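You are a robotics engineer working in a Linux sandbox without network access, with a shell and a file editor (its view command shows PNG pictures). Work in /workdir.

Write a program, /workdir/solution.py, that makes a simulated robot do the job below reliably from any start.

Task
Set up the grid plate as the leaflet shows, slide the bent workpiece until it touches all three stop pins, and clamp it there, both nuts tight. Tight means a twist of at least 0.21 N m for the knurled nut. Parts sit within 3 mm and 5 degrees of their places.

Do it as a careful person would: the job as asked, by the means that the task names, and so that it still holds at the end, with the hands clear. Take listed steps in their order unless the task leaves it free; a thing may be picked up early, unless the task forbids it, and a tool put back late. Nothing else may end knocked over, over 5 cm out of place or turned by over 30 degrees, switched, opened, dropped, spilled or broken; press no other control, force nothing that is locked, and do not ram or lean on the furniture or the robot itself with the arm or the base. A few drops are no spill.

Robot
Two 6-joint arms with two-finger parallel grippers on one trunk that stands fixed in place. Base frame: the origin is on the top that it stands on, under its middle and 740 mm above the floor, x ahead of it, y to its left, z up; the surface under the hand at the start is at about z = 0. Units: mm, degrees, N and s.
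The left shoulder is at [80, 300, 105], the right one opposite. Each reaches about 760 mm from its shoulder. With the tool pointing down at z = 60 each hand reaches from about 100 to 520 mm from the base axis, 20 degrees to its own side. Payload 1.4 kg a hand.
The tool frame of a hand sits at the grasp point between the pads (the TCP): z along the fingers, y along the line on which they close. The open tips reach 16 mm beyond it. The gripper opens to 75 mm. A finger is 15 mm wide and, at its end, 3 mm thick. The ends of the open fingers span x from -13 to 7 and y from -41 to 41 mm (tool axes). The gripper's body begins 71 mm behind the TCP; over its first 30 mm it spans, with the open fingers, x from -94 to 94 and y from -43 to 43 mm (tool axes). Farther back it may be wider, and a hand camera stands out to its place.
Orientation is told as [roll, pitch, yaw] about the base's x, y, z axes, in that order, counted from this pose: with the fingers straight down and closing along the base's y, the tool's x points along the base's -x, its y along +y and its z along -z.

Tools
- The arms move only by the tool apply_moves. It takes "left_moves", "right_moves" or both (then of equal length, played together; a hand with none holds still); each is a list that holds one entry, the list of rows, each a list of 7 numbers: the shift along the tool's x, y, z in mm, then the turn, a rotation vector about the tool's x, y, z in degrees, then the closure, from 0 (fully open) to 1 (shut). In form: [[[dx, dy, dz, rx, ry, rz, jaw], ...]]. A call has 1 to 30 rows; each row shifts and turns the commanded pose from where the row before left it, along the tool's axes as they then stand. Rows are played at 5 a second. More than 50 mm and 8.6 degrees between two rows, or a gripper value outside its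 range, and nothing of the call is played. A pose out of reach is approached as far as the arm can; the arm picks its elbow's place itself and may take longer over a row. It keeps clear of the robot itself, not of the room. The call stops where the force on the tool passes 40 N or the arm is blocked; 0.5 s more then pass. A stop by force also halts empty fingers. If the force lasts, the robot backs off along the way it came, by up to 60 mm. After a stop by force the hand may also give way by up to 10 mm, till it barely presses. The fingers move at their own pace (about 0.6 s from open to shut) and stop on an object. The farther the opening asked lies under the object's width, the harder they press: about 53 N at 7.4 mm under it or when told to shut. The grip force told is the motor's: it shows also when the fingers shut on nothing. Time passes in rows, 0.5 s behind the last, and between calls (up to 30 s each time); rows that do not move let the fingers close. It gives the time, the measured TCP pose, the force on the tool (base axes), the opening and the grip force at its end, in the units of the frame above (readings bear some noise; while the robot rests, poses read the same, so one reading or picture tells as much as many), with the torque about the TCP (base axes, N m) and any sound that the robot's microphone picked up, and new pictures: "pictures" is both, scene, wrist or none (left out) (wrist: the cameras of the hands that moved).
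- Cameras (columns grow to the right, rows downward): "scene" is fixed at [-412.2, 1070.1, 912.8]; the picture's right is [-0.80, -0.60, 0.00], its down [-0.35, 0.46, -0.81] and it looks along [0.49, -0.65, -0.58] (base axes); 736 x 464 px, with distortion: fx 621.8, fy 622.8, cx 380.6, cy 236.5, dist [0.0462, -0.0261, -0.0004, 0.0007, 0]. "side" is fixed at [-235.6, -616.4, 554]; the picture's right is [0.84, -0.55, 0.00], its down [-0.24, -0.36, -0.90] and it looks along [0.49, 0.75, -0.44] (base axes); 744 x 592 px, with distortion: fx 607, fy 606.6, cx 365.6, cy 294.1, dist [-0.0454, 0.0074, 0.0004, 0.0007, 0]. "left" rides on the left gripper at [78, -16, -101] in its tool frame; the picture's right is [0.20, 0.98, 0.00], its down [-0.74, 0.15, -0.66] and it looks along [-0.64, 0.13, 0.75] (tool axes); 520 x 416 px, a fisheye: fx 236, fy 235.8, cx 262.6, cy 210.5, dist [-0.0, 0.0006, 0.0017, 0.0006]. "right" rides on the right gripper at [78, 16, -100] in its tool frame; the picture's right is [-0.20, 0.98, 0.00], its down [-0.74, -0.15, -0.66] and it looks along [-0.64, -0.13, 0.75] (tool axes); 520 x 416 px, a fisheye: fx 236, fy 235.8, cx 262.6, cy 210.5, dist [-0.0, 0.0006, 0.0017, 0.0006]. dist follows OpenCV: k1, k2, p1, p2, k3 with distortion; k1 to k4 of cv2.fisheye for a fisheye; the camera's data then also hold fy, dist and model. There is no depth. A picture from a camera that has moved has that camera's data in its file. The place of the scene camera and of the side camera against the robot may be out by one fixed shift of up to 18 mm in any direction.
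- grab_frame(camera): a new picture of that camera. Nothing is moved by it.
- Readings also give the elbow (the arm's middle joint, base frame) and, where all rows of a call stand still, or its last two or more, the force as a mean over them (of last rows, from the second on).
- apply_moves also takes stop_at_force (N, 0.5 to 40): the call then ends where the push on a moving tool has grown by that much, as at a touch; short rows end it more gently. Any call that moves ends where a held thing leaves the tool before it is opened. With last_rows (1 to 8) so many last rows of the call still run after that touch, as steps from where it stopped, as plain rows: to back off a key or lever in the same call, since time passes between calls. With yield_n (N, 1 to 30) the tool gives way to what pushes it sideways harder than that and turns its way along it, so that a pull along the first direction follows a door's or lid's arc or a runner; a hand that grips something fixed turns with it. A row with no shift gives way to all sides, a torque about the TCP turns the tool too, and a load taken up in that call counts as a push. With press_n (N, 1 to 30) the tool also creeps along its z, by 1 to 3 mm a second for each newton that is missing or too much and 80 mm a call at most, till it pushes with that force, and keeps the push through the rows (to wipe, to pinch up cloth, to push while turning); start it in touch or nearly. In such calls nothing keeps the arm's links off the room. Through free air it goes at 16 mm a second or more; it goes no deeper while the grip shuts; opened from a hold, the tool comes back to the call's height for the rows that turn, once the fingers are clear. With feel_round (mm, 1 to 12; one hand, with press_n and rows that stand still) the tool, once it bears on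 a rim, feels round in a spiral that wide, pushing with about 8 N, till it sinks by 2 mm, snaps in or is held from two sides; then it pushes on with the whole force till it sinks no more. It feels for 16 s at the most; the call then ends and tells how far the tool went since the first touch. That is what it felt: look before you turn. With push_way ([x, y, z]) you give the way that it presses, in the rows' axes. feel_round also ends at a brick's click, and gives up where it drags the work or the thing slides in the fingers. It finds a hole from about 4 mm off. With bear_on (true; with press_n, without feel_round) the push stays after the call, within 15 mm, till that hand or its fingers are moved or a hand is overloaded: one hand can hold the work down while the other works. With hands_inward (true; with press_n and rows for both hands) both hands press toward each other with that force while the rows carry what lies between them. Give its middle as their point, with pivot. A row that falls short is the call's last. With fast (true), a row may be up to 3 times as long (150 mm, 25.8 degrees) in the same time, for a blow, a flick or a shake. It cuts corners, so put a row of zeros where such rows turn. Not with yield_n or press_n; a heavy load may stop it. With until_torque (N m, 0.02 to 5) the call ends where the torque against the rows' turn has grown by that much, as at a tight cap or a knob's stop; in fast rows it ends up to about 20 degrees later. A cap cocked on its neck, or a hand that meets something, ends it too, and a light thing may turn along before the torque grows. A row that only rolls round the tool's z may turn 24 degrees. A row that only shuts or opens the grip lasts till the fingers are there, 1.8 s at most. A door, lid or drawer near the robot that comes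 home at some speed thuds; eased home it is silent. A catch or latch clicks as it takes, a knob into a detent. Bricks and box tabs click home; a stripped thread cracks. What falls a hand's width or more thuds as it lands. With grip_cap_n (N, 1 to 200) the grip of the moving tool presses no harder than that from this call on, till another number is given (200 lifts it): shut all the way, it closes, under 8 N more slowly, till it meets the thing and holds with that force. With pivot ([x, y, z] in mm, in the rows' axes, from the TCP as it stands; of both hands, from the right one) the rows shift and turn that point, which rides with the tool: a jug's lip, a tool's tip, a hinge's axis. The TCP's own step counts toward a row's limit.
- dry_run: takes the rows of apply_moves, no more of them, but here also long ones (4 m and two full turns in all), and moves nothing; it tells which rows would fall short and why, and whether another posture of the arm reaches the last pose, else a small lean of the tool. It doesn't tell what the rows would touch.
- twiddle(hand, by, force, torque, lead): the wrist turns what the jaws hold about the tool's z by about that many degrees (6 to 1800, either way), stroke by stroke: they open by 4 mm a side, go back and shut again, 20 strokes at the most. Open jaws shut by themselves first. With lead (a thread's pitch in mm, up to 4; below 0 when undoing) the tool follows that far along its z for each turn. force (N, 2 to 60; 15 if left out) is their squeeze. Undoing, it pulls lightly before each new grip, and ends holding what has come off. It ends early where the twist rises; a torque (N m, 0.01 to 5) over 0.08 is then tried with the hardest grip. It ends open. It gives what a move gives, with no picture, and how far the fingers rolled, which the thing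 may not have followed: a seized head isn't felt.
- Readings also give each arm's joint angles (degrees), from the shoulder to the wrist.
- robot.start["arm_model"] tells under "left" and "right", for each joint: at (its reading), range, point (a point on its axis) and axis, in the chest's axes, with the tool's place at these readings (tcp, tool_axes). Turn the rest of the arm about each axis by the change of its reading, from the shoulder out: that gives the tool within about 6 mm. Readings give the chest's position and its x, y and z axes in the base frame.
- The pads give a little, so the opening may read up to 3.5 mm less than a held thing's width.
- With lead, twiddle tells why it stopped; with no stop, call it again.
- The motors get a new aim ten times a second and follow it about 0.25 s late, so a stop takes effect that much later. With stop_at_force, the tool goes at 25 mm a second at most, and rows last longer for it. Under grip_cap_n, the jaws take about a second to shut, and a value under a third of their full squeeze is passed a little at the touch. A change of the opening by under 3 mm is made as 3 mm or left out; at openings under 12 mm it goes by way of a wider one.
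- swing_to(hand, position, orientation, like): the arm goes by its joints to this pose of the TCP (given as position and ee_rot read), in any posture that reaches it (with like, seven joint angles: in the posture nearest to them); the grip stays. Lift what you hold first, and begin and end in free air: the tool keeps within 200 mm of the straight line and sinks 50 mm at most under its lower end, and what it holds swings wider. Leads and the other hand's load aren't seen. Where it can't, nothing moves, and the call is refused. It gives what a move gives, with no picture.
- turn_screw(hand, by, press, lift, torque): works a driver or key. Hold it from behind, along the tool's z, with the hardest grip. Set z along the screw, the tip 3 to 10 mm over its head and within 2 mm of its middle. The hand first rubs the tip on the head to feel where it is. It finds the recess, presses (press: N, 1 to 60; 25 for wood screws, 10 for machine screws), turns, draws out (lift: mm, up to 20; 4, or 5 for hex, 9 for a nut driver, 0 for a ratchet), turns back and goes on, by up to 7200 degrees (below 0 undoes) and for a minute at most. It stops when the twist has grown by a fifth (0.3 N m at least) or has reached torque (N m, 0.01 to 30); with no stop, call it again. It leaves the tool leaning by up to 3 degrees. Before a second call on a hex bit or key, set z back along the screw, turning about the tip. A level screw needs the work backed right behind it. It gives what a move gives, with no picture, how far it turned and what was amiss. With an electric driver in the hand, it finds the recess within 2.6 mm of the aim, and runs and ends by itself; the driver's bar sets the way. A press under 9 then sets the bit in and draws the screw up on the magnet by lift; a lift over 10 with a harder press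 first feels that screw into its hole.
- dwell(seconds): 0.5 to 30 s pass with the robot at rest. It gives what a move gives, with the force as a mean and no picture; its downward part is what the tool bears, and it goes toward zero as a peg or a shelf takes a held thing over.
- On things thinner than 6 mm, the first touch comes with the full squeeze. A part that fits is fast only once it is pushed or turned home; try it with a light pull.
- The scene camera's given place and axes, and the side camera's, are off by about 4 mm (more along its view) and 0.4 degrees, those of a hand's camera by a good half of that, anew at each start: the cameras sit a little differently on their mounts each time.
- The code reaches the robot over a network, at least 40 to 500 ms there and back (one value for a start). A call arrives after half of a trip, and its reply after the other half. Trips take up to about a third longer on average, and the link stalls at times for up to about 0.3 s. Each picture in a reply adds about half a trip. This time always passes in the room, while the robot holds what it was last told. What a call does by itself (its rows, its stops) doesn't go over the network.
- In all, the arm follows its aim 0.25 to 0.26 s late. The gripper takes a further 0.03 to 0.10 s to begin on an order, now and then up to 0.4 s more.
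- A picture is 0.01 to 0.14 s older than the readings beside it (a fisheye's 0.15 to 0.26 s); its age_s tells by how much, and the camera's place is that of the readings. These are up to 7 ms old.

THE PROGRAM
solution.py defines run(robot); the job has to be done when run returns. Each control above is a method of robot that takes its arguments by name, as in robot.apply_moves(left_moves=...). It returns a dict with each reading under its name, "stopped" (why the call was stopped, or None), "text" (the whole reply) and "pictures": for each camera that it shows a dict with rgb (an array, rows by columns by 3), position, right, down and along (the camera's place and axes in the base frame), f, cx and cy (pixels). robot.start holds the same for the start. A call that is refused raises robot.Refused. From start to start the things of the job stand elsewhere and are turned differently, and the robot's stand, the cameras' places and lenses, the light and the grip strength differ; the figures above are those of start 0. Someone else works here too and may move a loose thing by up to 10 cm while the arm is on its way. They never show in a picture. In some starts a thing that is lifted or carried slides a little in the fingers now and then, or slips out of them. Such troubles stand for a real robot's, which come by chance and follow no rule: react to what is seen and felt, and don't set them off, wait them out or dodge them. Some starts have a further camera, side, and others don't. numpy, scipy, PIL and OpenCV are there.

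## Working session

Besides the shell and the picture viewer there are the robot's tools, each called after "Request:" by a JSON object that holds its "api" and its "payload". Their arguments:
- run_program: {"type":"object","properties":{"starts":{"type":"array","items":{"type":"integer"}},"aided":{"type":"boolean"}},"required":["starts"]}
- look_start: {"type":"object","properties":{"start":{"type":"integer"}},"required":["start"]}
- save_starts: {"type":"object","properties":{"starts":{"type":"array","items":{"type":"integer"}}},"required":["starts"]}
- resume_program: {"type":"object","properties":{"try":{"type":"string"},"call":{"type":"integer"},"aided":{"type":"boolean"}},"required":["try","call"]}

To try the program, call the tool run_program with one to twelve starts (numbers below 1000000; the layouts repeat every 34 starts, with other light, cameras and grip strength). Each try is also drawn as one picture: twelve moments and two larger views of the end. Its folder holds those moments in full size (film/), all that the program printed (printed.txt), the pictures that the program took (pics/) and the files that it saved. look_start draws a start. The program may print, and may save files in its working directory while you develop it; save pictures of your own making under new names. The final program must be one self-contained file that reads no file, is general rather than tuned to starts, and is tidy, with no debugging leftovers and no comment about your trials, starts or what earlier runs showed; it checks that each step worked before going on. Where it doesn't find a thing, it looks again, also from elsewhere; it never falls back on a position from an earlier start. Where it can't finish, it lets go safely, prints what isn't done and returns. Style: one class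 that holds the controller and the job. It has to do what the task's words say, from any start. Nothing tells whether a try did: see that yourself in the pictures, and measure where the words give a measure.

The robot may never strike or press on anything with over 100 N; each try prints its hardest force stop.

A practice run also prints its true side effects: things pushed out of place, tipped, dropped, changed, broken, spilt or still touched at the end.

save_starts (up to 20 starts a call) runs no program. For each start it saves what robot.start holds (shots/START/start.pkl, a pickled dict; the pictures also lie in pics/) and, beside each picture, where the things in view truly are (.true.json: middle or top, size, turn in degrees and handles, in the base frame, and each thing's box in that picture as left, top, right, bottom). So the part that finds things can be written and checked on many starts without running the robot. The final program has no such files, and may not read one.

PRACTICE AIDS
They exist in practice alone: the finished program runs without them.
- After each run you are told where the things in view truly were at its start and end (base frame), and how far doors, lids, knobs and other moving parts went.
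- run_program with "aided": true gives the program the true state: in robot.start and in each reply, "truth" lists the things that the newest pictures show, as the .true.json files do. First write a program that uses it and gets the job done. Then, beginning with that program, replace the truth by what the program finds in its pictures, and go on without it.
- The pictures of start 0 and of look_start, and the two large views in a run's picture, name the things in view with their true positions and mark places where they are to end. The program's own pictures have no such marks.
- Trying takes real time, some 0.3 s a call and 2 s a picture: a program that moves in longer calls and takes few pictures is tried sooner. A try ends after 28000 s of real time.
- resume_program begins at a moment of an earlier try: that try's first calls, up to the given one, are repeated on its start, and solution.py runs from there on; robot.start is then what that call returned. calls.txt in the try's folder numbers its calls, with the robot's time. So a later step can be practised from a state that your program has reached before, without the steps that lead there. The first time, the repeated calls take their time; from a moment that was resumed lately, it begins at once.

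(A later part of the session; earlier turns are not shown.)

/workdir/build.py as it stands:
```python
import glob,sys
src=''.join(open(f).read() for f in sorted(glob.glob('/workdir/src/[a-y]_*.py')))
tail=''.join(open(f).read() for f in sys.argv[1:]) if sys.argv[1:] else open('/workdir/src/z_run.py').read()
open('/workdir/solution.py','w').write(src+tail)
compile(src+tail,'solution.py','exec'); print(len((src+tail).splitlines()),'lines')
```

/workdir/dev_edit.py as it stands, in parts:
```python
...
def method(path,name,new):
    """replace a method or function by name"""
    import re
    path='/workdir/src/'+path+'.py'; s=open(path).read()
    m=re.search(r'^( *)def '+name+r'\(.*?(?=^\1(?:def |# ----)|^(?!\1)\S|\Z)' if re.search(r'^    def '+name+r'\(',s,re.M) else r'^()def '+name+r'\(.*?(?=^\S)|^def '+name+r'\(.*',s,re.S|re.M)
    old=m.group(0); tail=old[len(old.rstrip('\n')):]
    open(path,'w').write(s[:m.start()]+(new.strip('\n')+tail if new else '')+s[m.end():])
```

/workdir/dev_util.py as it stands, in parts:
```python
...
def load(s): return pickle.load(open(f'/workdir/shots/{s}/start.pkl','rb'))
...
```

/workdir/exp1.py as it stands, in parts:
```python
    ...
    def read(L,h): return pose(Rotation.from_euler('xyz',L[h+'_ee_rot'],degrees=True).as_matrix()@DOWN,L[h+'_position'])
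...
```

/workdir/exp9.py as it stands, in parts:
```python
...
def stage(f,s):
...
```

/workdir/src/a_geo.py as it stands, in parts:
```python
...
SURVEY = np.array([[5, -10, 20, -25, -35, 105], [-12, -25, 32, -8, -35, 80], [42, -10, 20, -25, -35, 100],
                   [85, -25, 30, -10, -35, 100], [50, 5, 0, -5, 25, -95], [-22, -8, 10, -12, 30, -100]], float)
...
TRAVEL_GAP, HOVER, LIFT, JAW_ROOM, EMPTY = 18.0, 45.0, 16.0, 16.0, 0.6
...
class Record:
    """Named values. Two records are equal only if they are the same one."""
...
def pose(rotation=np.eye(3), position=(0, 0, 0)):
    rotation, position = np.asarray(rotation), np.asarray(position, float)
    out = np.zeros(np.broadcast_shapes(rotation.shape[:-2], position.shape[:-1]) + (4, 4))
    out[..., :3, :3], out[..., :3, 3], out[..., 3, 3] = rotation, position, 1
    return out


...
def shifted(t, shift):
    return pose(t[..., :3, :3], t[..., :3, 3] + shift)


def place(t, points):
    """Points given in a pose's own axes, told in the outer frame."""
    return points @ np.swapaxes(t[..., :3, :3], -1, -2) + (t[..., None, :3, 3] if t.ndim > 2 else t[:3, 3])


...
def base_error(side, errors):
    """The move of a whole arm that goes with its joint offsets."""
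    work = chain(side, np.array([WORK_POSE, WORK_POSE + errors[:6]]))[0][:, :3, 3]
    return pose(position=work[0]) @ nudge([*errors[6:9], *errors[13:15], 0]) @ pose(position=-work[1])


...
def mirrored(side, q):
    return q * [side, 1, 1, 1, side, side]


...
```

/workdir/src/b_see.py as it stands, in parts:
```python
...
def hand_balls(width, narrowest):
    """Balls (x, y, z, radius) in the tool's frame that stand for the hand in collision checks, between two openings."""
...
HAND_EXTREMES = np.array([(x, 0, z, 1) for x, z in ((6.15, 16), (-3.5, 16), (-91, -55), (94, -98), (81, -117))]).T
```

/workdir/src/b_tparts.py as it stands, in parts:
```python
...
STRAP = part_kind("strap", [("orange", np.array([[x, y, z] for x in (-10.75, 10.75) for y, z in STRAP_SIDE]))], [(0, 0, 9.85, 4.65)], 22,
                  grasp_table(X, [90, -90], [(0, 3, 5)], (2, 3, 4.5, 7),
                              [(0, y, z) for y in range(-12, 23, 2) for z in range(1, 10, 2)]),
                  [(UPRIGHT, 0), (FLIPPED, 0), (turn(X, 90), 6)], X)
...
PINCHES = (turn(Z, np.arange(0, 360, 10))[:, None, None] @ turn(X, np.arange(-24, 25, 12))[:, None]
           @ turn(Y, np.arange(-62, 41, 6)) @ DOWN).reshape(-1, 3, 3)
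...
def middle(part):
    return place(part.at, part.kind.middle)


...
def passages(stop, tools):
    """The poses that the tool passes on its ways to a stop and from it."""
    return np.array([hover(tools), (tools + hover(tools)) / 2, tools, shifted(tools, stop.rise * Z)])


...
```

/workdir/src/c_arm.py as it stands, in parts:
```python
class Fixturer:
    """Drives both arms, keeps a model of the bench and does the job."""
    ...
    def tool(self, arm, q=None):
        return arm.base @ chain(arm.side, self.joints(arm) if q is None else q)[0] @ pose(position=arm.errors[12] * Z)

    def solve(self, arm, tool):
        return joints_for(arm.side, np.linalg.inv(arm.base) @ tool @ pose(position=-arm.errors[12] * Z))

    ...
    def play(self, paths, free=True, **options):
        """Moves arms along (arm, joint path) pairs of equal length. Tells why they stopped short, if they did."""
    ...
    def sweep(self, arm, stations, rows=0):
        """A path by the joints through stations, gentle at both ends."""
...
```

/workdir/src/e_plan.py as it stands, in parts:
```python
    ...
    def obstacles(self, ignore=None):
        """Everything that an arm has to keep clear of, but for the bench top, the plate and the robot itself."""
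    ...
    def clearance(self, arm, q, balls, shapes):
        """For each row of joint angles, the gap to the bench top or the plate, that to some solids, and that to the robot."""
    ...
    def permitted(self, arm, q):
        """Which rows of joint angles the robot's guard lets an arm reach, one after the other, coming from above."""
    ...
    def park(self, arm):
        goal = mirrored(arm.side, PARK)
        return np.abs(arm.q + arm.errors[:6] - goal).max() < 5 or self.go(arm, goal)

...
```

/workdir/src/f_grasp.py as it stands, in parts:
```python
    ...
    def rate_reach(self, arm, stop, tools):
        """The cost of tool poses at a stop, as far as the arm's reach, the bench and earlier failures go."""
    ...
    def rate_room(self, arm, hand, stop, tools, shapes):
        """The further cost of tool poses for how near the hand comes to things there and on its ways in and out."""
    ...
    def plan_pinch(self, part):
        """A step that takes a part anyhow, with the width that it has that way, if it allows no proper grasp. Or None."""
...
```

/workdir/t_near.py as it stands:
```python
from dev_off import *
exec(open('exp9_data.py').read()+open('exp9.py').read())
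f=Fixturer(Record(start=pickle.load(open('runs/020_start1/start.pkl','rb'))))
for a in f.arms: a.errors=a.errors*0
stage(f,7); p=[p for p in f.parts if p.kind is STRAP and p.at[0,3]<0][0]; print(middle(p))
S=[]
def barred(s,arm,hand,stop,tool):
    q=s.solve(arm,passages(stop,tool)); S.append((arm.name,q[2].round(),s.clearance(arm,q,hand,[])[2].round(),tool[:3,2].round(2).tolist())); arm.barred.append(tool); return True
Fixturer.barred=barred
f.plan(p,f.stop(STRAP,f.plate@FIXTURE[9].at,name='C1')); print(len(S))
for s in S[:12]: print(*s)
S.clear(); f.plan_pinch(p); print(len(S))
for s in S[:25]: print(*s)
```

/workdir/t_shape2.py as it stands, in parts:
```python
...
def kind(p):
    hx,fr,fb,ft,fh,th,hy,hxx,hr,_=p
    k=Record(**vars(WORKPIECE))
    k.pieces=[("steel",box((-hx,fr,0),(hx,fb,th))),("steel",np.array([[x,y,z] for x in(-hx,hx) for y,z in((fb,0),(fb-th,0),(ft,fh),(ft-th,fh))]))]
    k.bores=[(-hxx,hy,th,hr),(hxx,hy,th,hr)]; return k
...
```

```bash
cd /workdir && sed -n 1,110p src/b_see.py; ls shots | head -50; ls shots/7 shots/7/pics
```

```text
def rows_along(arm, aims):
    """The robot's argument for a move of an arm along joint angles."""
    return {arm.name + "_moves": [[[*step, arm.jaw] for step in steps_between(chain(arm.side, aims)[0]).tolist()]]}


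def raised_over(q):
    """Joint angles with the hand drawn in and high, in the direction of others."""
    return np.array([q[0], -28, 16, -8, q[4] / 2, q[5]])


def project(view, points, camera=None):
    """Pixels of points in a fisheye picture."""
    fx, fy, cx, cy, *k = view.lens
    camera = view.camera if camera is None else camera
    local = (points - camera[:3, 3]) @ camera[:3, :3]
    radius = np.hypot(local[..., 0], local[..., 1]) + 1e-9
    angle = np.arctan2(radius, local[..., 2])
    scale = angle * np.polyval([*k[::-1], 1], np.minimum(angle, 1.3) ** 2) / radius
    return local[..., :2] * scale[..., None] * [fx, fy] + [cx, cy]


def rays(view, pixels):
    fx, fy, cx, cy, *k = view.lens
    flat = (np.asarray(pixels, float) - [cx, cy]) / [fx, fy]
    angle = seen = np.linalg.norm(flat, axis=-1, keepdims=True)
    for _ in range(3):
        angle = seen / np.polyval([*k[::-1], 1], angle ** 2)
    return np.concatenate([unit(flat) * np.sin(angle), np.cos(angle)], -1) @ view.camera[:3, :3].T


def cast(view, ways, height):
    """Where lines of sight meet a level plane."""
    return view.camera[:3, 3] + ways * (height - view.camera[2, 3]) / np.minimum(ways[..., 2:], -0.02 * np.abs(ways).max())


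def sample(image, pixels):
    pixels = np.asarray(pixels, np.float32)
    grid = pixels.reshape(-1, pixels.shape[-2], 2)
    values = cv2.remap(image, grid, None, cv2.INTER_LINEAR)
    return values.reshape(pixels.shape[:-1] + image.shape[2:])


def box(low, high):
    return np.array([[x, y, z] for x in (low[0], high[0]) for y in (low[1], high[1]) for z in (low[2], high[2])], float)


def finger_slice(depth):
    """A finger's front, back and thickness at a distance from its tip."""
    return 6.15, -3.5 - 0.85 * depth + 0.002 * depth ** 2, 3.05 + 0.11 * depth + 0.0035 * depth ** 2


def hand_pieces(width):
    """Convex pieces, by their corners in the tool's frame, that cover what the camera sees of its hand."""
    finger = np.array([[x, width / 2 + y, 16 - depth] for depth in (0, 20, 45, 69)
                       for front, back, thick in [finger_slice(depth)]
                       for x, y in ((front, 0), (front, thick), (back, 0), (back, 3))])
    half = max(50, width / 2 + 38)
    return [finger, finger * [1, -1, 1], box((-60, -half, -95), (5, half, -66)), box((-73, -30, -170), (-15, 30, -90))]


def cover(view, pieces, grow=0):
    """The mask of the pixels that convex pieces cover."""
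    mask = np.zeros(view.rgb.shape[:2], np.uint8)
    for corners in pieces:
        ring = corners[cv2.convexHull(project(view, corners).astype(np.float32), returnPoints=False)[:, 0]]
        edge = np.linspace(ring, np.roll(ring, -1, 0), 6, endpoint=False, axis=1).reshape(-1, 3)
        cv2.fillPoly(mask, [np.round(project(view, edge)).astype(np.int32)], 1)
    return cv2.dilate(mask, np.ones((2 * grow + 1,) * 2, np.uint8)) > 0


def masked(view, hidden):
    return Record(**{**vars(view), "free": view.free & ~hidden})


def peak_offset(before, peak, after):
    return np.clip(0.5 * (before - after) / np.minimum(before - 2 * peak + after, -1e-9), -1, 1)


def hole_map(view, camera, half, step=1.0):
    """How much each spot of the plane z = 0 looks like a hole, and whether it is in sight."""
    xs, ys = (np.arange(-h, h + step / 2, step) for h in half)
    pixels = project(view, np.stack(np.broadcast_arrays(xs, ys[:, None], 0.0), -1), camera)
    span = np.arange(-int(10 / step), int(10 / step) + 1) * step
    radius = np.hypot(span, span[:, None])
    face, bore = (radius > 6.8) & (radius < 9.5), (radius > 2.5) & (radius < 5.6)
    score = cv2.filter2D(sample(view.light, pixels), -1, (face / face.sum() - bore / bore.sum()).astype(np.float32))
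    bare = sample((view.free & view.grey).astype(np.float32), pixels)
    return score * (cv2.filter2D(bare, -1, (face / face.sum()).astype(np.float32)) > 0.9)


def resect(view, camera, points, pixels, trust):
    """The camera pose that puts points on their pixels, and each point's miss. With trust it keeps its heading."""
    pivot = pose(position=points.mean(0))

    def moved(x):
        return pivot @ nudge(x) @ np.linalg.inv(pivot) @ camera

    def misses(x):
        return np.concatenate([(project(view, points, moved(x)) - pixels).ravel(), x * np.repeat([0.004, trust], 3)])

    fit = least_squares(misses, np.zeros(6), loss="soft_l1", f_scale=0.4)
    return moved(fit.x), np.linalg.norm(fit.fun[:-6].reshape(-1, 2), axis=1), fit.jac, pivot


def track_holes(view, camera, holes, reaches, trust=0.004):
    """Refines a camera pose in the plate's frame on the holes that are found within each reach in turn."""
    half = np.abs(holes[:, :2]).max(0) + 30
    for reach in reaches:
        score, points, found = hole_map(view, camera, half), [], []
0
1
10
11
12
13
14
15
16
17
18
19
2
20
21
22
23
24
25
26
27
28
29
3
30
31
32
33
4
5
6
7
8
9
shots/7:
pics
start.pkl

shots/7/pics:
000_left.json
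000_left.png
000_left.true.json
000_right.json
000_right.png
000_right.true.json
000_scene.json
000_scene.png
000_scene.true.json
000_side.json
000_side.png
000_side.true.json
```

```bash
cd /workdir && python t_near.py; cat exp9.py; cat runs/031*/log.txt | cut -c1-900 | head -40
```

```text
[ -20. -212.    5.]
50
right [132.   4.  45. -26.  -1.   2.] [19. 13.  7.  9.] [0.27, -0.28, -0.92]
right [ 49.  26.   6. -16.  17. -47.] [120. 127. 133. 123.] [-0.38, -0.0, -0.92]
right [132.   4.  45. -27.  -1.   2.] [19. 13.  7.  9.] [0.27, -0.28, -0.92]
right [ 49.  26.   6. -17.  17. -47.] [121. 127. 133. 124.] [-0.38, -0.0, -0.92]
right [132.  -5.  49. -30.  -1.   2.] [ 10.   3. -11.  -4.] [0.18, -0.19, -0.97]
right [ 52.  21.   9. -21.  12. -51.] [133. 138. 125. 135.] [-0.26, -0.0, -0.97]
right [132.  -5.  49. -30.  -1.   2.] [  9.   2. -11.  -5.] [0.18, -0.19, -0.97]
right [ 52.  21.  10. -21.  12. -51.] [133. 139. 125. 135.] [-0.26, -0.0, -0.97]
right [138. -35.  62. -33.   5.  41.] [ -0. -14. -13. -13.] [-0.13, 0.0, -0.99]
right [ 62.   8.  20. -32.  -7. -62.] [71. 64. 52. 71.] [0.13, 0.0, -0.99]
right [138. -35.  62. -33.   5.  41.] [ -1. -14. -13. -13.] [-0.13, 0.0, -0.99]
right [ 62.   8.  21. -32.  -7. -62.] [70. 63. 51. 71.] [0.13, 0.0, -0.99]
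120
right [131.  13.  39. -23.   1.  -1.] [27. 30. 27. 26.] [0.3, -0.36, -0.88]
right [131.   6.  42. -26.   0.  -1.] [28. 23. 18. 19.] [0.24, -0.29, -0.93]
right [136.  12.  39. -23.  -2.   3.] [32. 29. 25. 25.] [0.36, -0.3, -0.88]
right [131.  19.  35. -20.   1.  -1.] [29. 35. 33. 32.] [0.36, -0.43, -0.83]
right [136.   6.  42. -27.  -2.   4.] [26. 22. 17. 18.] [0.29, -0.24, -0.93]
right [136.  19.  35. -20.  -2.   3.] [37. 34. 32. 30.] [0.43, -0.36, -0.83]
right [126.   6.  43. -27.   2.  -6.] [15. 20. 16. 17.] [0.19, -0.32, -0.93]
right [141.  12.  39. -24.  -4.   8.] [30. 26. 23. 22.] [0.41, -0.23, -0.88]
right [141.   5.  43. -27.  -3.   9.] [24. 19. 15. 15.] [0.32, -0.19, -0.93]
right [131.  -1.  46. -29.   0.  -1.] [20. 13.  5.  7.] [0.18, -0.21, -0.96]
right [142.  18.  36. -21.  -5.   7.] [35. 32. 30. 28.] [0.48, -0.28, -0.83]
right [136.  -1.  46. -29.  -1.   4.] [19. 12.  3.  6.] [0.21, -0.18, -0.96]
right [137.  25.  32. -17.  -2.   3.] [40. 39. 37. 35.] [0.49, -0.41, -0.77]
right [131.  25.  32. -16.   1.  -1.] [26. 31. 36. 34.] [0.41, -0.49, -0.77]
right [127.  -1.  46. -29.   2.  -7.] [18. 11.  2.  5.] [0.14, -0.24, -0.96]
right [113. -21.  57. -33.   3. -43.] [10.  5.  5.  6.] [-0.02, -0.07, -1.0]
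right [105. -17.  57. -32.   7. -45.] [10.  6.  7.  4.] [-0.09, -0.15, -0.98]
right [126.  12.  39. -24.   3.  -5.] [ 3. 10. 17. 14.] [0.23, -0.41, -0.88]
right [140.  -1.  47. -30.  -3.  10.] [17. 10.  1.  3.] [0.24, -0.14, -0.96]
right [117. -28.  60. -33.  -2. -57.] [-1. -1. -1. -1.] [0.02, 0.03, -1.0]
right [118. -27.  59. -34.  -1. -48.] [3. 0. 3. 3.] [0.01, 0.03, -1.0]
right [142.  24.  33. -17.  -5.   6.] [38. 37. 35. 32.] [0.56, -0.32, -0.77]
right [123.  -2.  47. -30.   3. -12.] [ 1.  9. -1.  2.] [0.09, -0.26, -0.96]
left [-95.  34.  -1. -69. -15. -20.] [27. 20. 16. 17.] [-0.31, -0.53, -0.79]
right [110. -23.  59. -33.   3. -50.] [ 4. -1.  3.  3.] [-0.03, -0.06, -1.0]
import time
np.set_printoptions(suppress=True,linewidth=200,precision=0)
def stage(f,s):
    (px,py),things=DATA[s]; f.plate=pose(turn(Z,-45 if s in(2,11) else -90),[px,py,22]); f.parts=[]
    f.rack=[solid(f.plate@pose(position=(-297,0,-22)),RACK_HALF)]; f.furniture=list(f.rack); K={k.name:k for k in KINDS}
    for a in f.arms: a.barred=[]; a.failures=[]
    for n,c,yaw,tilt,size in things:
        if n=='leaflet': f.furniture.append(solid(pose(turn(Z,yaw+(90 if s not in (2,11) else 90)),[*c[:2],0])@pose(position=(-83,0,0))@pose(turn(Y,LEAFLET_LEAN))@pose(position=(56,0,160)),(60,216,165)))
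        elif n not in K: f.furniture.append(solid(pose(turn(Z,yaw),c),np.array(size)/2))
        else:
            k=K[n]; R=turn(Z,yaw)@turn(Y,tilt); f.parts.append(new_part(k,pose(R,c-R@((k.corners.min(0)+k.corners.max(0))/2)),1))
def trial(f,s,out):
    stage(f,s); line=[]
    for e in FIXTURE:
        at=shifted(e.at,OFF_THE_PINS*(e.kind is WORKPIECE)); goal=f.stop(e.kind,f.plate@at,name=e.hole)
        c=[p for p in f.parts if p.kind is e.kind and not p.home]
        if not c: line.append('no '+e.kind.name); continue
        p=c[0]; t=time.process_time(); nb=sum(len(a.barred) for a in f.arms); st=f.plan(p,goal); dt=time.process_time()-t; nb=sum(len(a.barred) for a in f.arms)-nb
        if st is None:
            t=time.process_time(); n0=sum(len(a.barred) for a in f.arms); st=f.plan_pinch(p)
            line.append(f'NONE {e.kind.name}{middle(p)} b{nb} {dt:.0f}s pinch '+(f"{st.arm.name} c{st.cost:.0f} w{st.width}" if st else 'NONE')+f" b{sum(len(a.barred) for a in f.arms)-n0} {time.process_time()-t:.0f}s")
        else:
            b=f.clearance(st.arm,f.solve(st.arm,passages(st.stop,st.tool)),e.kind.hand,[])[2].min()
            if st.cost>22 or nb>30: line.append(f'{e.kind.name}{middle(p)[:2]} c{st.cost:.0f} g{b:.0f} b{nb} {dt:.0f}s')
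        p.at=f.plate@e.at; p.home=e
    for nut in [p for p in f.parts if p.kind is NUT]:
        n=[len(f.free_turn(a,nut,False)) for a in f.arms]
        if max(n)<=14: line.append(f'turn {n} {[len(f.free_turn(a,nut,True)) for a in f.arms]}')
    print(s,'; '.join(line).replace('.','').replace('  ',' '),file=out,flush=True)
def run(robot):
    f=Fixturer(robot)
    for a in f.arms: a.errors=a.errors*0
    raised=[(a,mirrored(a.side,SURVEY[0])) for a in f.arms]; n=max(len(f.sweep(a,[q])) for a,q in raised)
    f.play([(a,f.sweep(a,[q],n)) for a,q in raised]); [f.park(a) for a in f.arms]
    out=open('log.txt','w')
    for s in (LAY[0::2] if robot.start['left_position'][0]==393.8 else LAY[1::2]): trial(f,s,out)
0s #0 q [array([ 60.5,  -0.2,   9.9, -21.3,  -1.8,   1.2]), array([129.5, -16.5,  43.5, -16.9,  16.9,  67.7])]
0s #0 ask right from [129. -16.  44. -17.  17.  68.] to [130.  11.  42. -23.  -1.   3.]
0s #1 DRY ['right_moves'] right hand would fall short: row 13, 14, 15 (row 13: the arm would meet the robot's body; short by 25.0 mm and 0.0 degrees; no clear posture reaches the last pose from here; it does with the tool turned by [18.0, -19.0, 15.0] degrees about the base axes)
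0s #1 ask right from [129. -16.  44. -17.  17.  68.] to [139.  10.  43. -24.  -4.   9.]
0s #2 DRY ['right_moves'] right hand would fall short: row 14 (row 14: the arm would meet the robot's body; short by 12.0 mm and 0.0 degrees; another posture of the arm reaches the last pose)
0s #2 ask right from [129. -16.  44. -17.  17.  68.] to [130.   2.  46. -27.  -1.   4.]
0s #3 DRY ['right_moves'] right hand would fall short: row 12, 13, 14, 15 (row 12: the arm would meet the robot's body; short by 5.0 mm and 1.0 degrees; no clear posture reaches the last pose from here)
0s #3 ask right from [129. -16.  44. -17.  17.  68.] to [131.  19.  38. -20.  -1.   3.]
0s #4 DRY ['right_moves'] right hand would fall short: row 13, 14, 15 (row 13: the arm would meet the robot's body; short by 15.0 mm and 0.0 degrees; no clear posture reaches the last pose from here; it does with the tool turned by [8.0, -9.0, 9.0] degrees about the base axes)
0s #4 ask right from [129. -16.  44. -17.  17.  68.] to [130.  11.  42. -24.  -1.   3.]
0s #5 DRY ['right_moves'] right hand would fall short: row 13, 14, 15 (row 13: the arm would meet the robot's body; short by 24.0 mm and 1.0 degrees; no clear posture reaches the last pose from here; it does with the tool turned by [18.0, -19.0, 15.0] degrees about the base axes)
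0s #5 ask right from [129. -16.  44. -17.  17.  68.] to [130.   2.  47. -27.  -1.   4.]
0s #6 DRY ['right_moves'] right hand would fall short: row 12, 13, 14, 15 (row 12: the arm would meet the robot's body; short by 5.0 mm and 1.0 degrees; no clear posture reaches the last pose from here)
0s #6 ask right from [129. -16.  44. -17.  17.  68.] to [137.  -8.  51. -29.  -3.  12.]
0s #7 DRY ['right_moves'] right hand would fall short: row 12, 13, 14, 15 (row 12: the arm would meet the robot's body; short by 8.0 mm and 2.0 degrees; no clear posture reaches the last pose from here; it does with the tool turned by [-8.0, -13.0, 0.0] degrees about the base axes)
622s #27 plan strap  None barred [2, 22] 11.6cpu
622s #27 END cpu 12 rss 124 views 0
```

```bash
cd /workdir && grep -n "BODY\b\|FEET" src/*.py | head; sed -n 1,135p src/b_umap.py
```

```text
src/b_see.py:249:BODY = {side: MAST + arm_solids(-side, mirrored(-side, PARK)) for side in (1, -1)}
src/b_see.py:250:FEET = MAST[:1] + [solid(pose(position=(60, 300 * side, 0)), (38, 102, 3)) for side in (1, -1)]
src/e_plan.py:24:        for least, group in ((below, plate), (beside, shapes), (body, BODY[arm.side])):
src/e_plan.py:134:            screens = shapes + BODY[arm.side] + arm_solids(arm.side, q[batch])[:3]
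src/f_find.py:105:        known = footprint(FEET + [self.plate_solid()], 8)
src/f_find.py:109:        self.known = footprint(FEET + [self.plate_solid()] + self.rack + self.leaflet, 12)
src/f_find.py:111:        self.ground = ~grown(np.any(large + [self.bin], 0), 12) & ~footprint(FEET + self.leaflet, 6)
src/f_grasp.py:32:        roomy = (room > 20) & (np.min([gap(foot, spots) for foot in FEET], 0) > 100)
src/g_act.py:292:        room = np.min([gap(shape, swept).min((1, 2)) for shape in shapes + FEET + [self.plate_solid()]], 0)


CELL, MAP_LOW, MAP_HIGH = 4.0, np.array([-160.0, -900]), np.array([880.0, 900])
CELLS = np.stack(np.broadcast_arrays(np.arange(MAP_LOW[0], MAP_HIGH[0], CELL),
                                     np.arange(MAP_LOW[1], MAP_HIGH[1], CELL)[:, None], 0.0), -1)
LEVELS, SOME_MAT = (5, 24), 0.04
LEAFLET_HALF, LEAFLET_LEAN, RACK_HALF = 210.0, 32.0, np.array([84.0, 60, 23])
CLUTTER_HEIGHT, BIN_HEIGHT = 62.0, 130.0


def disc(radius):
    return cv2.getStructuringElement(cv2.MORPH_ELLIPSE, (2 * round(radius / CELL) + 1,) * 2)


def cells_near(point, reach):
    low, high = (np.maximum((point[:2] + way - MAP_LOW) / CELL, 0).astype(int) for way in (-reach, reach))
    return CELLS[low[1]:high[1], low[0]:high[0]]


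def grown(mask, radius):
    return cv2.dilate(mask.view(np.uint8), disc(radius)) > 0


def opened(mask, radius):
    return grown(~grown(~mask, radius), radius)


def islands(mask):
    """The connected patches of a map, each with its middle and its length."""
    count, labels = cv2.connectedComponents(mask.view(np.uint8))
    for island in (labels == k for k in range(1, count)):
        yield island, CELLS[island].mean(0), max(cv2.minAreaRect(CELLS[island][:, :2].astype(np.float32))[1])


def footprint(shapes, margin):
    """The cells of the bench map that lie within a margin of some solids."""
    mask = np.zeros(CELLS.shape[:2], bool)
    for shape in shapes:
        near = np.abs(CELLS[..., :2] - shape.at[:2, 3]).max(-1) < np.linalg.norm(shape.half) + shape.radius + margin
        mask[near] |= np.minimum(gap(shape, CELLS[near] + Z), gap(shape, CELLS[near] + 20 * Z)) < margin
    return mask


def on_map(layer, points):
    cell = np.clip((points[..., :2] - MAP_LOW) / CELL, 0, np.array(layer.shape[::-1]) - 1)
    return map_coordinates(layer, [cell[..., 1], cell[..., 0]], order=1)


def overhead(views, cells, colours):
    """For each colour, how much the pictures show it at each cell. Near pictures count most."""
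    total, weight = np.zeros((len(colours), *cells.shape[:2]), np.float32), 1e-3
    for view in views:
        pixels, sight = project(view, cells), cells - view.camera[:3, 3]
        distance = np.linalg.norm(sight, axis=-1)
        seen = (sample(view.free.view(np.uint8), pixels) > 0) * (sight[..., 2] < -0.33 * distance) * (300 / distance) ** 2
        total += seen * np.array([sample(tint(view, colour), pixels) for colour in colours])
        weight = weight + seen
    return dict(zip(colours, total / weight))


def best_fit(terms, spots, headings):
    """The level pose, of those at spots with headings, at which patterns of points meet the highest values on maps."""
    poses = pose(turn(Z, headings), spots[:, None]).reshape(-1, 4, 4)
    scores = sum(on_map(layer.astype(np.float32), place(poses, points)).mean(1) for layer, points in terms) / len(terms)
    return poses[scores.argmax()], scores.max()


def dots(xs, ys):
    return np.array([[x, y, 0.0] for x in xs for y in ys])


def find_leaflet(clear, white):
    """The leaflet on its stand: a white face that leans back from a straight foot with free bench before and beside it."""
    soft = cv2.GaussianBlur(clear.astype(np.float32), (0, 0), 6)
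    behind = cv2.blur(white * ~clear, (25, 25)) > 0.1
    edge = ~clear & grown(clear, 4) & behind & (np.abs(soft - 0.5) < 0.15)
    if not edge.any():
        return []
    back = heading(-np.stack(np.gradient(soft)[::-1], -1)[edge])
    along = np.linspace(-200, 200, 21)
    terms = [(clear, dots((-3, -7), along)), (~clear, dots((2, 6), along)), (white, dots((20, 60, 100), along[::2])),
             (clear, dots((10, 25), (-222, -216, 216, 222)))]
    foot, score = best_fit(terms, CELLS[edge], back[:, None] + np.arange(-4, 5))
    face = solid(foot @ pose(turn(Y, LEAFLET_LEAN)) @ pose(position=(56, 0, 160)), (60, LEAFLET_HALF + 6, 165))
    return [face] if score > 0.7 else []


def find_rack(black):
    """The low black block beside the plate, from a map at the height of its top."""
    heart = ~grown(black < 0.4, 44) & (cv2.blur(black, (70, 70)) < 0.6)
    if not heart.any():
        return []
    rim = np.array([[x, y, 0] for x in np.linspace(-1, 1, 9) for y in np.linspace(-1, 1, 7) if max(abs(x), abs(y)) == 1])
    terms = [(layer, rim * (RACK_HALF + side * step)) for layer, side in ((black, -1), (1 - black, 1)) for step in (2, 8)]
    at, score = best_fit(terms, CELLS[heart][:3000], np.arange(0, 180, 3)[None])
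    return [solid(at, RACK_HALF)] if score > 0.68 else []


def patch(mask, height):
    """Cells of the bench map that things of at most some height stand on."""
    outside, inside = (cv2.distanceTransform(m.view(np.uint8), cv2.DIST_L2, 5) for m in (~mask, mask))
    return Record(distances=CELL * np.minimum(outside - inside - 1, 500), height=height)


def silhouettes(view, kind, at, centre, step, half):
    """A part's silhouette on a level grid round a centre: that of its own colour, and that of its other pieces."""
    masks, eye = np.zeros((2, 2 * half + 1, 2 * half + 1), np.float32), view.camera[:3, 3]
    pieces = [(colour, place(at, corners) - eye) for colour, corners in kind.pieces]
    for colour, ways in sorted(pieces, key=lambda piece: -np.linalg.norm(piece[1].mean(0))):
        ring = cv2.convexHull((8 * ((cast(view, ways, centre[2]) - centre)[:, :2] / step + half)).astype(np.int32))
        for mask, own in zip(masks, (True, False)):
            cv2.fillConvexPoly(mask, ring, float((colour == kind.colour) == own), cv2.LINE_4, 3)
    return masks


def match(views, kind, centre, trials, slack=8):
    """Shifts each trial pose over the bench to where its silhouette covers the part's colour best. Gives scores up to 1."""
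    step, half = max(kind.size / 36, 1.0), 28
    span = step * np.arange(-half - slack, half + slack + 1)
    grid = centre + np.stack(np.broadcast_arrays(span, span[:, None], 0.0), -1)
    gain, shown = 0, 0.15
    for view in views:
        pixels = project(view, grid)
        seen = sample(view.free.astype(np.float32), pixels)
        layers = np.array([seen * sample(tint(view, colour), pixels) for colour in (kind.colour, "any")] + [seen])
        windows = np.lib.stride_tricks.sliding_window_view(layers, (3, 2 * half + 1, 2 * half + 1))[0]
        own, rest = np.stack([silhouettes(view, kind, at, centre, step, half) for at in trials], 1)
        ring, area = maximum_filter(own, (1, 9, 9)) - own, (own + rest).sum((1, 2)) + 1
        patterns = np.stack([2 * own - ring, 1.5 * rest, -own - 0.5 * rest], 1).reshape(len(trials), -1) / area[:, None]
        fit = (patterns @ windows.reshape(-1, patterns.shape[1]).T).reshape(len(trials), *windows.shape[:2])
        gain = gain + (fit + maximum_filter(fit, (1, 3, 3))) / 2
        shown = shown + (seen[slack:-slack, slack:-slack] * (own + rest)).sum((1, 2)) / area
    rows, columns = np.unravel_index(gain.reshape(len(trials), -1).argmax(1), gain.shape[1:])
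    shifts = step * np.c_[columns - slack, rows - slack, 0 * rows]
    return gain.max((1, 2)) / np.maximum(shown, 0.8), shifted(np.array(trials), shifts)
```

View /workdir/shots/7/pics/000_side.png

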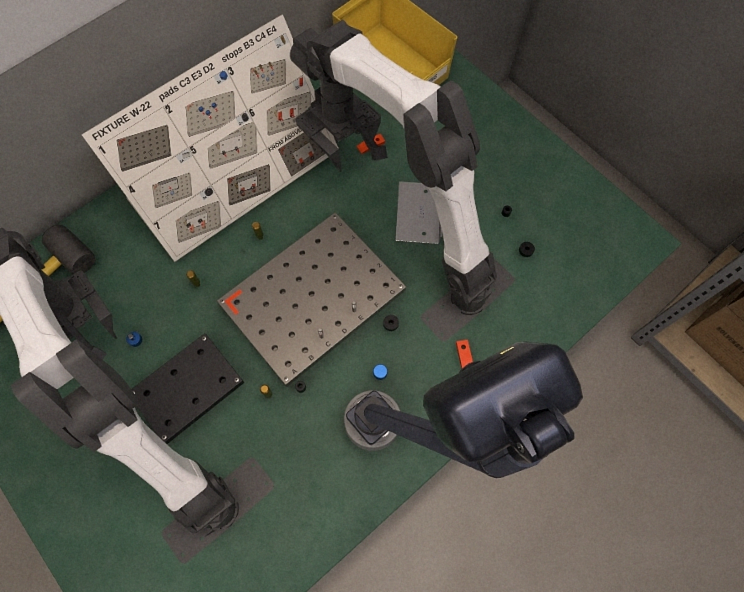

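```bash
cd /workdir && sed -n 215,251p src/b_see.py; cat > t_near2.py <<'E'
from dev_off import *
exec(open('exp9_data.py').read()+open('exp9.py').read())
f=Fixturer(Record(start=pickle.load(open('runs/020_start1/start.pkl','rb'))))
for r in ('030_start41','026_start7'):
    print([ (e[0]).round(1).tolist() for e in pickle.load(open(f'runs/{r}/cal.pkl','rb'))['arms']])
for a in f.arms: a.errors=a.errors*0
stage(f,7); part=[p for p in f.parts if p.kind is STRAP and p.at[0,3]<0][0]
self=f
stop, shapes, steps = self.stop(part.kind, part.at), self.obstacles(part), []
corners, slopes = place(part.at, part.kind.corners), np.abs(PINCHES[:, 2, 1])
widths = 2 * np.abs((corners - middle(part)) @ PINCHES[:, :, 1].T).max(0)
tools = pose(PINCHES, middle(part)) @ pose(position=(-1, 0, -13))
lowest = (tools[:, 2] @ HAND_EXTREMES).min(1) - slopes * (widths / 2 + 12)
tools = shifted(tools, np.outer(np.maximum(1.5 - lowest, 0), Z))
bites = corners[:, 2].max() - tools[:, 2] @ [1, 0, 16, 1] - slopes * widths / 2
for width in range(14, 70, 5):
    fitting, hand = (np.abs(widths - width - 2.5) <= 2.5) & (bites > 1.5), hand_balls(width + JAW_ROOM, width)
    for arm in self.arms:
        costs = self.rate_reach(arm, stop, tools[fitting]) + 8 / bites[fitting] + width / 30
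        left = np.isfinite(costs)
        costs[left] += self.rate_room(arm, hand, stop, tools[fitting][left], shapes)
        steps += [Record(arm=arm, stop=stop, tool=tool, width=width, cost=cost, hand=hand) for tool, cost in zip(tools[fitting], costs) if np.isfinite(cost)]
steps.sort(key=lambda s:s.cost); print(len(steps))
for i,s in enumerate(steps):
    q=f.solve(s.arm,passages(stop,s.tool)); s.q=q[2]; s.g=f.clearance(s.arm,q,s.hand,[])[2].min(); s.i=i
for s in sorted(steps,key=lambda s:-s.g)[:40]: print(s.i,s.arm.name,s.q.round(),round(s.g),s.width,round(s.cost,1),s.tool[:3,2].round(2).tolist())
E
python t_near2.py
```

```text
            balls += [(x, sign * y, 16 - depth, 0.05 * depth) for sign in (1, -1) for y in across]
    balls += [(x, y, -62 - (x + 85) / 7, 9) for x in np.linspace(-85, -4, 6) for y in np.linspace(-41, 41, 6)]
    balls += [(x, y, -78, 15) for x in (-66, -44, -22) for y in (15 - half, half - 15)]
    balls += [(x, y, -104, 13) for x in (30, 56, 81) for y in (-24, 0, 24)]
    balls += [(-44, 0, z, 36) for z in (-110, -140, -170)]
    return np.array(balls)


def link_balls(side, q):
    """The middles and radii of balls that stand for the upper arm, the forearm, the wrist and the wrist's motor."""
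    _, joints, axes = chain(side, q)
    _, shoulder, elbow, knuckle, wrist, _ = np.moveaxis(joints, -2, 0)
    middles = [shoulder + (elbow - shoulder) * share for share in (0.5, 0.75)]
    middles += [elbow + (knuckle - elbow) * share for share in (0, 0.25, 0.5, 0.75, 1)]
    middles += [wrist + (knuckle - wrist) * 0.1 + axes[..., 4, :] * out for out in (0, 48, 72)]
    return np.stack(middles, -2), np.array([48, 48, 55, 55, 52, 48, 44, 45, 42, 42])


def arm_solids(side, q):
    """An arm's foot, shoulder, upper arm, forearm, wrist and hand."""
    tool, joints, _ = chain(side, q)
    swing = turn(Z, q[..., 0])
    upper, fore, wrist = (swing @ turn(Y, q[..., 1:n].sum(-1)) for n in (2, 3, 4))
    return [solid(at, half, radius) for at, half, radius in (
        (pose(position=joints[..., 0, :] * [1, 1, 0]), (0, 0, 70), 37),
        (pose(swing, joints[..., 1, :]) @ pose(position=(-10, 0, 0)), (30, 26, 42), 16),
        (pose(upper, joints[..., 1:3, :].mean(-2)), (32, 42, 160), 0),
        (pose(fore, joints[..., 2, :]) @ pose(position=(125, 0, 50)), (155, 48, 45), 0),
        (pose(wrist, joints[..., 4, :]) @ pose(position=(26, 0, 0)), (76, 36, 60), 0),
        (tool @ pose(position=(0, 0, -95)), (95, 70, 42), 0),
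        (tool @ pose(position=(-20, 0, -20)), (30, 55, 38), 0))]


MAST = [solid(pose(), 58 * Z, 52), solid(pose(), 110 * Z, 37), solid(pose(turn(Y, -22), (-90, 0, 320)), 260 * Z, 32)]
BODY = {side: MAST + arm_solids(-side, mirrored(-side, PARK)) for side in (1, -1)}
FEET = MAST[:1] + [solid(pose(position=(60, 300 * side, 0)), (38, 102, 3)) for side in (1, -1)]
HAND_EXTREMES = np.array([(x, 0, z, 1) for x, z in ((6.15, 16), (-3.5, 16), (-91, -55), (94, -98), (81, -117))]).T
[[-0.4, 0.3, -0.5, 3.7, 1.7, -1.1, -1.5, 0.7, 3.0, 0.1, 0.0, -0.1, -1.4, -0.0, -1.2, 0.0, 0.1, 0.4, 1.1, 0.2], [-0.1, 0.3, -0.4, -1.5, 0.7, 1.6, 1.5, -0.7, 2.7, 0.1, 0.1, 0.1, -1.2, 0.0, -0.9, 0.0, 0.1, 0.4, 0.9, 0.2]]
[[-0.3, 0.6, -0.5, 3.4, 1.8, -1.6, -1.1, 0.5, 4.2, -0.0, -0.0, -0.1, -0.4, -0.2, -1.3, 0.0, 0.1, 0.4, 1.3, 0.2], [0.0, 0.2, 0.1, -1.9, 0.8, 1.5, 1.1, -0.5, 3.6, -0.0, 0.1, 0.2, -1.1, -0.1, -1.0, 0.0, 0.1, 0.3, 0.9, 0.2]]
204
12 right [137.  25.  32. -17.  -2.   3.] 35 29 5.5 [0.49, -0.41, -0.77]
21 right [142.  24.  33. -17.  -5.   6.] 32 19 6.2 [0.56, -0.32, -0.77]
5 right [136.  19.  35. -20.  -2.   3.] 30 29 4.5 [0.43, -0.36, -0.83]
3 right [131.  19.  35. -20.   1.  -1.] 29 39 4.5 [0.36, -0.43, -0.83]
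10 right [142.  18.  36. -21.  -5.   7.] 28 19 5.3 [0.48, -0.28, -0.83]
13 right [131.  25.  32. -16.   1.  -1.] 26 39 5.5 [0.41, -0.49, -0.77]
0 right [131.  13.  39. -23.   1.  -1.] 26 39 4.3 [0.3, -0.36, -0.88]
2 right [136.  12.  39. -23.  -2.   3.] 25 29 4.4 [0.36, -0.3, -0.88]
7 right [141.  12.  39. -24.  -4.   8.] 22 19 5.1 [0.41, -0.23, -0.88]
1 right [131.   6.  42. -26.   0.  -1.] 18 39 4.4 [0.24, -0.29, -0.93]
4 right [136.   6.  42. -27.  -2.   4.] 17 29 4.5 [0.29, -0.24, -0.93]
23 left [-95.  34.  -1. -69. -15. -20.] 16 54 6.3 [-0.31, -0.53, -0.79]
6 right [126.   6.  43. -27.   2.  -6.] 15 44 4.8 [0.19, -0.32, -0.93]
8 right [141.   5.  43. -27.  -3.   9.] 15 19 5.2 [0.32, -0.19, -0.93]
43 left [-94.  36.  -4. -64. -21. -30.] 9 59 7.3 [-0.4, -0.47, -0.79]
27 left [-96.  39. -10. -58. -12. -20.] 8 54 6.6 [-0.26, -0.46, -0.85]
170 left [-91.  36.  -2. -67. -32. -39.] 8 59 10.4 [-0.53, -0.45, -0.72]
42 left [-97.  33.   2. -72.  -8. -10.] 6 59 7.2 [-0.21, -0.58, -0.79]
59 left [-93.  39. -10. -57. -27. -40.] 6 59 7.6 [-0.47, -0.4, -0.79]
40 left [-95.  40. -13. -54. -18. -30.] 5 59 7.2 [-0.34, -0.41, -0.85]
15 right [113. -21.  57. -33.   3. -43.] 5 59 5.8 [-0.02, -0.07, -1.0]
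9 right [131.  -1.  46. -29.   0.  -1.] 5 39 5.2 [0.18, -0.21, -0.96]
63 left [-94.  46. -24. -41. -26. -52.] 5 59 7.6 [-0.46, -0.26, -0.85]
50 left [-95.  50. -33. -33. -21. -52.] 5 59 7.4 [-0.38, -0.22, -0.9]
73 left [-92.  43. -17. -48. -32. -52.] 5 59 8.0 [-0.53, -0.31, -0.79]
193 left [-90.  41. -10. -56. -37. -51.] 5 59 11.2 [-0.6, -0.35, -0.72]
16 right [105. -17.  57. -32.   7. -45.] 4 54 5.9 [-0.09, -0.15, -0.98]
54 left [-94.  43. -18. -48. -22. -41.] 4 59 7.5 [-0.41, -0.34, -0.85]
33 left [-97.  44. -21. -47. -10. -21.] 4 54 6.9 [-0.22, -0.38, -0.9]
11 right [136.  -1.  46. -29.  -1.   4.] 3 29 5.4 [0.21, -0.18, -0.96]
39 left [-98.  38.  -8. -61.  -7. -11.] 3 59 7.1 [-0.18, -0.5, -0.85]
49 left [-96.  48. -28. -39. -18. -41.] 3 59 7.4 [-0.34, -0.28, -0.9]
17 right [126.  12.  39. -24.   3.  -5.] 3 44 6.1 [0.23, -0.41, -0.88]
29 right [ 93.  -8.  56. -31.  15. -41.] 3 59 6.7 [-0.24, -0.29, -0.93]
69 right [ 88.   5.  52. -29.  20. -32.] 3 59 7.8 [-0.36, -0.43, -0.83]
14 right [127.  -1.  46. -29.   2.  -7.] 2 44 5.7 [0.14, -0.24, -0.96]
57 right [125.  25.  32. -17.   3.  -4.] 2 44 7.6 [0.32, -0.56, -0.77]
166 right [ 85.  12.  49. -27.  22. -29.] 2 59 10.3 [-0.41, -0.49, -0.77]
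51 left [-97.  45. -24. -44. -14. -31.] 1 59 7.4 [-0.28, -0.34, -0.9]
18 right [140.  -1.  47. -30.  -3.  10.] 1 19 6.2 [0.24, -0.14, -0.96]
```

```bash
cd /workdir && cat dev_edit.py && cat > tmp/e17.py <<'E'
from dev_edit import *
method('f_grasp','plan_pinch','''    def plan_pinch(self, part):
        """A step that takes a part anyhow, by its middle or an end, with the width that it has that way. Or None."""
        stop, shapes, steps = self.stop(part.kind, part.at), self.obstacles(part), []
        corners, spans = place(part.at, part.kind.corners), np.ptp(part.kind.corners, axis=0)
        for share in (0, -0.3, 0.3):
            spot, slopes = place(part.at, part.kind.middle + share * spans * (spans == spans.max())), np.abs(PINCHES[:, 2, 1])
            widths = 2 * np.abs((corners - spot) @ PINCHES[:, :, 1].T).max(0)
            tools = pose(PINCHES, spot) @ pose(position=(-1, 0, -13))
            lowest = (tools[:, 2] @ HAND_EXTREMES).min(1) - slopes * (widths / 2 + 12)
            tools = shifted(tools, np.outer(np.maximum(1.5 - lowest, 0), Z))
            bites = corners[:, 2].max() - tools[:, 2] @ [1, 0, 16, 1] - slopes * widths / 2
            for width in range(14, 60, 5):
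                fitting, hand = (np.abs(widths - width - 2.5) <= 2.5) & (bites > 1.5), hand_balls(width + JAW_ROOM, width)
                for arm in self.arms:
                    costs = self.rate_reach(arm, stop, tools[fitting]) + 8 / bites[fitting] + width / 30 + 2 * abs(share)
                    left = np.isfinite(costs)
                    costs[left] += self.rate_room(arm, hand, stop, tools[fitting][left], shapes)
                    steps += [Record(arm=arm, stop=stop, tool=tool, width=width, cost=cost, hand=hand)
                              for tool, cost in zip(tools[fitting], costs) if np.isfinite(cost)]
        steps.sort(key=lambda step: step.cost)
        return next((step for step in steps[:120] if not self.barred(step.arm, step.hand, stop, step.tool)), None)
''')
E
PYTHONPATH=. python tmp/e17.py && python - <<'E'
import pickle
E=[e[0].tolist() for e in pickle.load(open('/workdir/runs/030_start41/cal.pkl','rb'))['arms']]
open('/workdir/exp14.py','w').write(f'ERR={E}\n'+'''
def run(robot):
    f=Fixturer(robot)
    for a,e in zip(f.arms,ERR): a.errors=np.array(e); a.base=base_error(a.side,a.errors)
    raised=[(a,mirrored(a.side,SURVEY[0])) for a in f.arms]; n=max(len(f.sweep(a,[q])) for a,q in raised)
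    f.play([(a,f.sweep(a,[q],n)) for a,q in raised]); [f.park(a) for a in f.arms]
    out=open('log.txt','w'); stage(f,7); p=[p for p in f.parts if p.kind is STRAP and p.at[0,3]<0][0]
    def barred(s,arm,hand,stop,tool):
        q=s.solve(arm,passages(stop,tool)); ok=s.permitted(arm,q)
        print('OK ' if ok.all() else 'no ',ok*1,arm.name,q[2].round(),s.clearance(arm,q,hand,[])[2].round(),tool[:3,2].round(2).tolist(),place(np.linalg.inv(p.at),place(tool,13*Z)),file=out,flush=True); return True
    Fixturer.barred=barred
    f.plan_pinch(p)
''')
E
python build.py exp9_data.py exp9.py exp14.py; grep -n "base_error" src/d_cal.py
```

```text
def sub(path,old,new):
    path='/workdir/src/'+path+'.py' if '.' not in path else path
    s=open(path).read(); assert s.count(old)==1,(path,s.count(old),old); open(path,'w').write(s.replace(old,new))
def method(path,name,new):
    """replace a method or function by name"""
    import re
    path='/workdir/src/'+path+'.py'; s=open(path).read()
    m=re.search(r'^( *)def '+name+r'\(.*?(?=^\1(?:def |# ----)|^(?!\1)\S|\Z)' if re.search(r'^    def '+name+r'\(',s,re.M) else r'^()def '+name+r'\(.*?(?=^\S)|^def '+name+r'\(.*',s,re.S|re.M)
    old=m.group(0); tail=old[len(old.rstrip('\n')):]
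    open(path,'w').write(s[:m.start()]+(new.strip('\n')+tail if new else '')+s[m.end():])
2156 lines
6:        tool = base_error(arm.side, errors) @ chain(arm.side, q + joint_errors(errors, q, slack))[0]
90:            arm.errors, arm.base = errors, base_error(arm.side, errors)
```

Request:
{"api": "run_program", "payload": {"starts": [0]}}

```text
start 0: the program ran to its end; ended at 25 s after 123 calls; force stops 0; side effects: none; picture: runs/032_start0/film.png
truly, at the start (base frame, mm): rest pad middle [460.0, 477.0, 15.0], turned -156.0 degrees; rest pad middle [392.0, 191.0, 15.0], turned 142.0 degrees; rest pad middle [393.0, 279.0, 15.0], turned 138.0 degrees; stop pin middle [277.0, 598.0, 28.0], turned -51.0 degrees; stop pin middle [181.0, 339.0, 28.0], turned 46.0 degrees; stop pin middle [431.0, 413.0, 28.0], turned 0.0 degrees; bent steel workpiece middle [395.0, -64.0, 17.0], turned -92.0 degrees; spacer sleeve middle [84.0, 55.0, 9.0], turned -154.0 degrees; clamp strap middle [328.0, -189.0, 5.0], turned 97.0 degrees; spacer sleeve middle [101.0, 182.0, 9.0], turned 32.0 degrees; clamp strap middle [177.0, -117.0, 5.0], turned 48.0 degrees; knurled nut middle [303.0, -60.0, 9.0], turned 98.0 degrees; knurled nut middle [56.0, 130.0, 9.0], turned 21.0 degrees; leaflet middle [571.0, 192.0, 133.0], turned -94.0 degrees; parts bin middle [590.0, -320.0, 63.0], turned -87.0 degrees; rubber mallet middle [630.0, 620.0, 29.0], turned -82.0 degrees
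truly, at the end (base frame, mm): rest pad middle [460.0, 477.0, 15.0], turned -156.0 degrees; rest pad middle [392.0, 191.0, 15.0], turned 142.0 degrees; rest pad middle [393.0, 279.0, 15.0], turned 138.0 degrees; stop pin middle [277.0, 598.0, 28.0], turned -51.0 degrees; stop pin middle [181.0, 339.0, 28.0], turned 46.0 degrees; stop pin middle [431.0, 413.0, 28.0], turned 0.0 degrees; bent steel workpiece middle [395.0, -64.0, 17.0], turned -92.0 degrees; spacer sleeve middle [84.0, 55.0, 9.0], turned -154.0 degrees; clamp strap middle [328.0, -189.0, 5.0], turned 97.0 degrees; spacer sleeve middle [101.0, 182.0, 9.0], turned 32.0 degrees; clamp strap middle [177.0, -117.0, 5.0], turned 48.0 degrees; knurled nut middle [303.0, -60.0, 9.0], turned 98.0 degrees; knurled nut middle [56.0, 130.0, 9.0], turned 21.0 degrees
```

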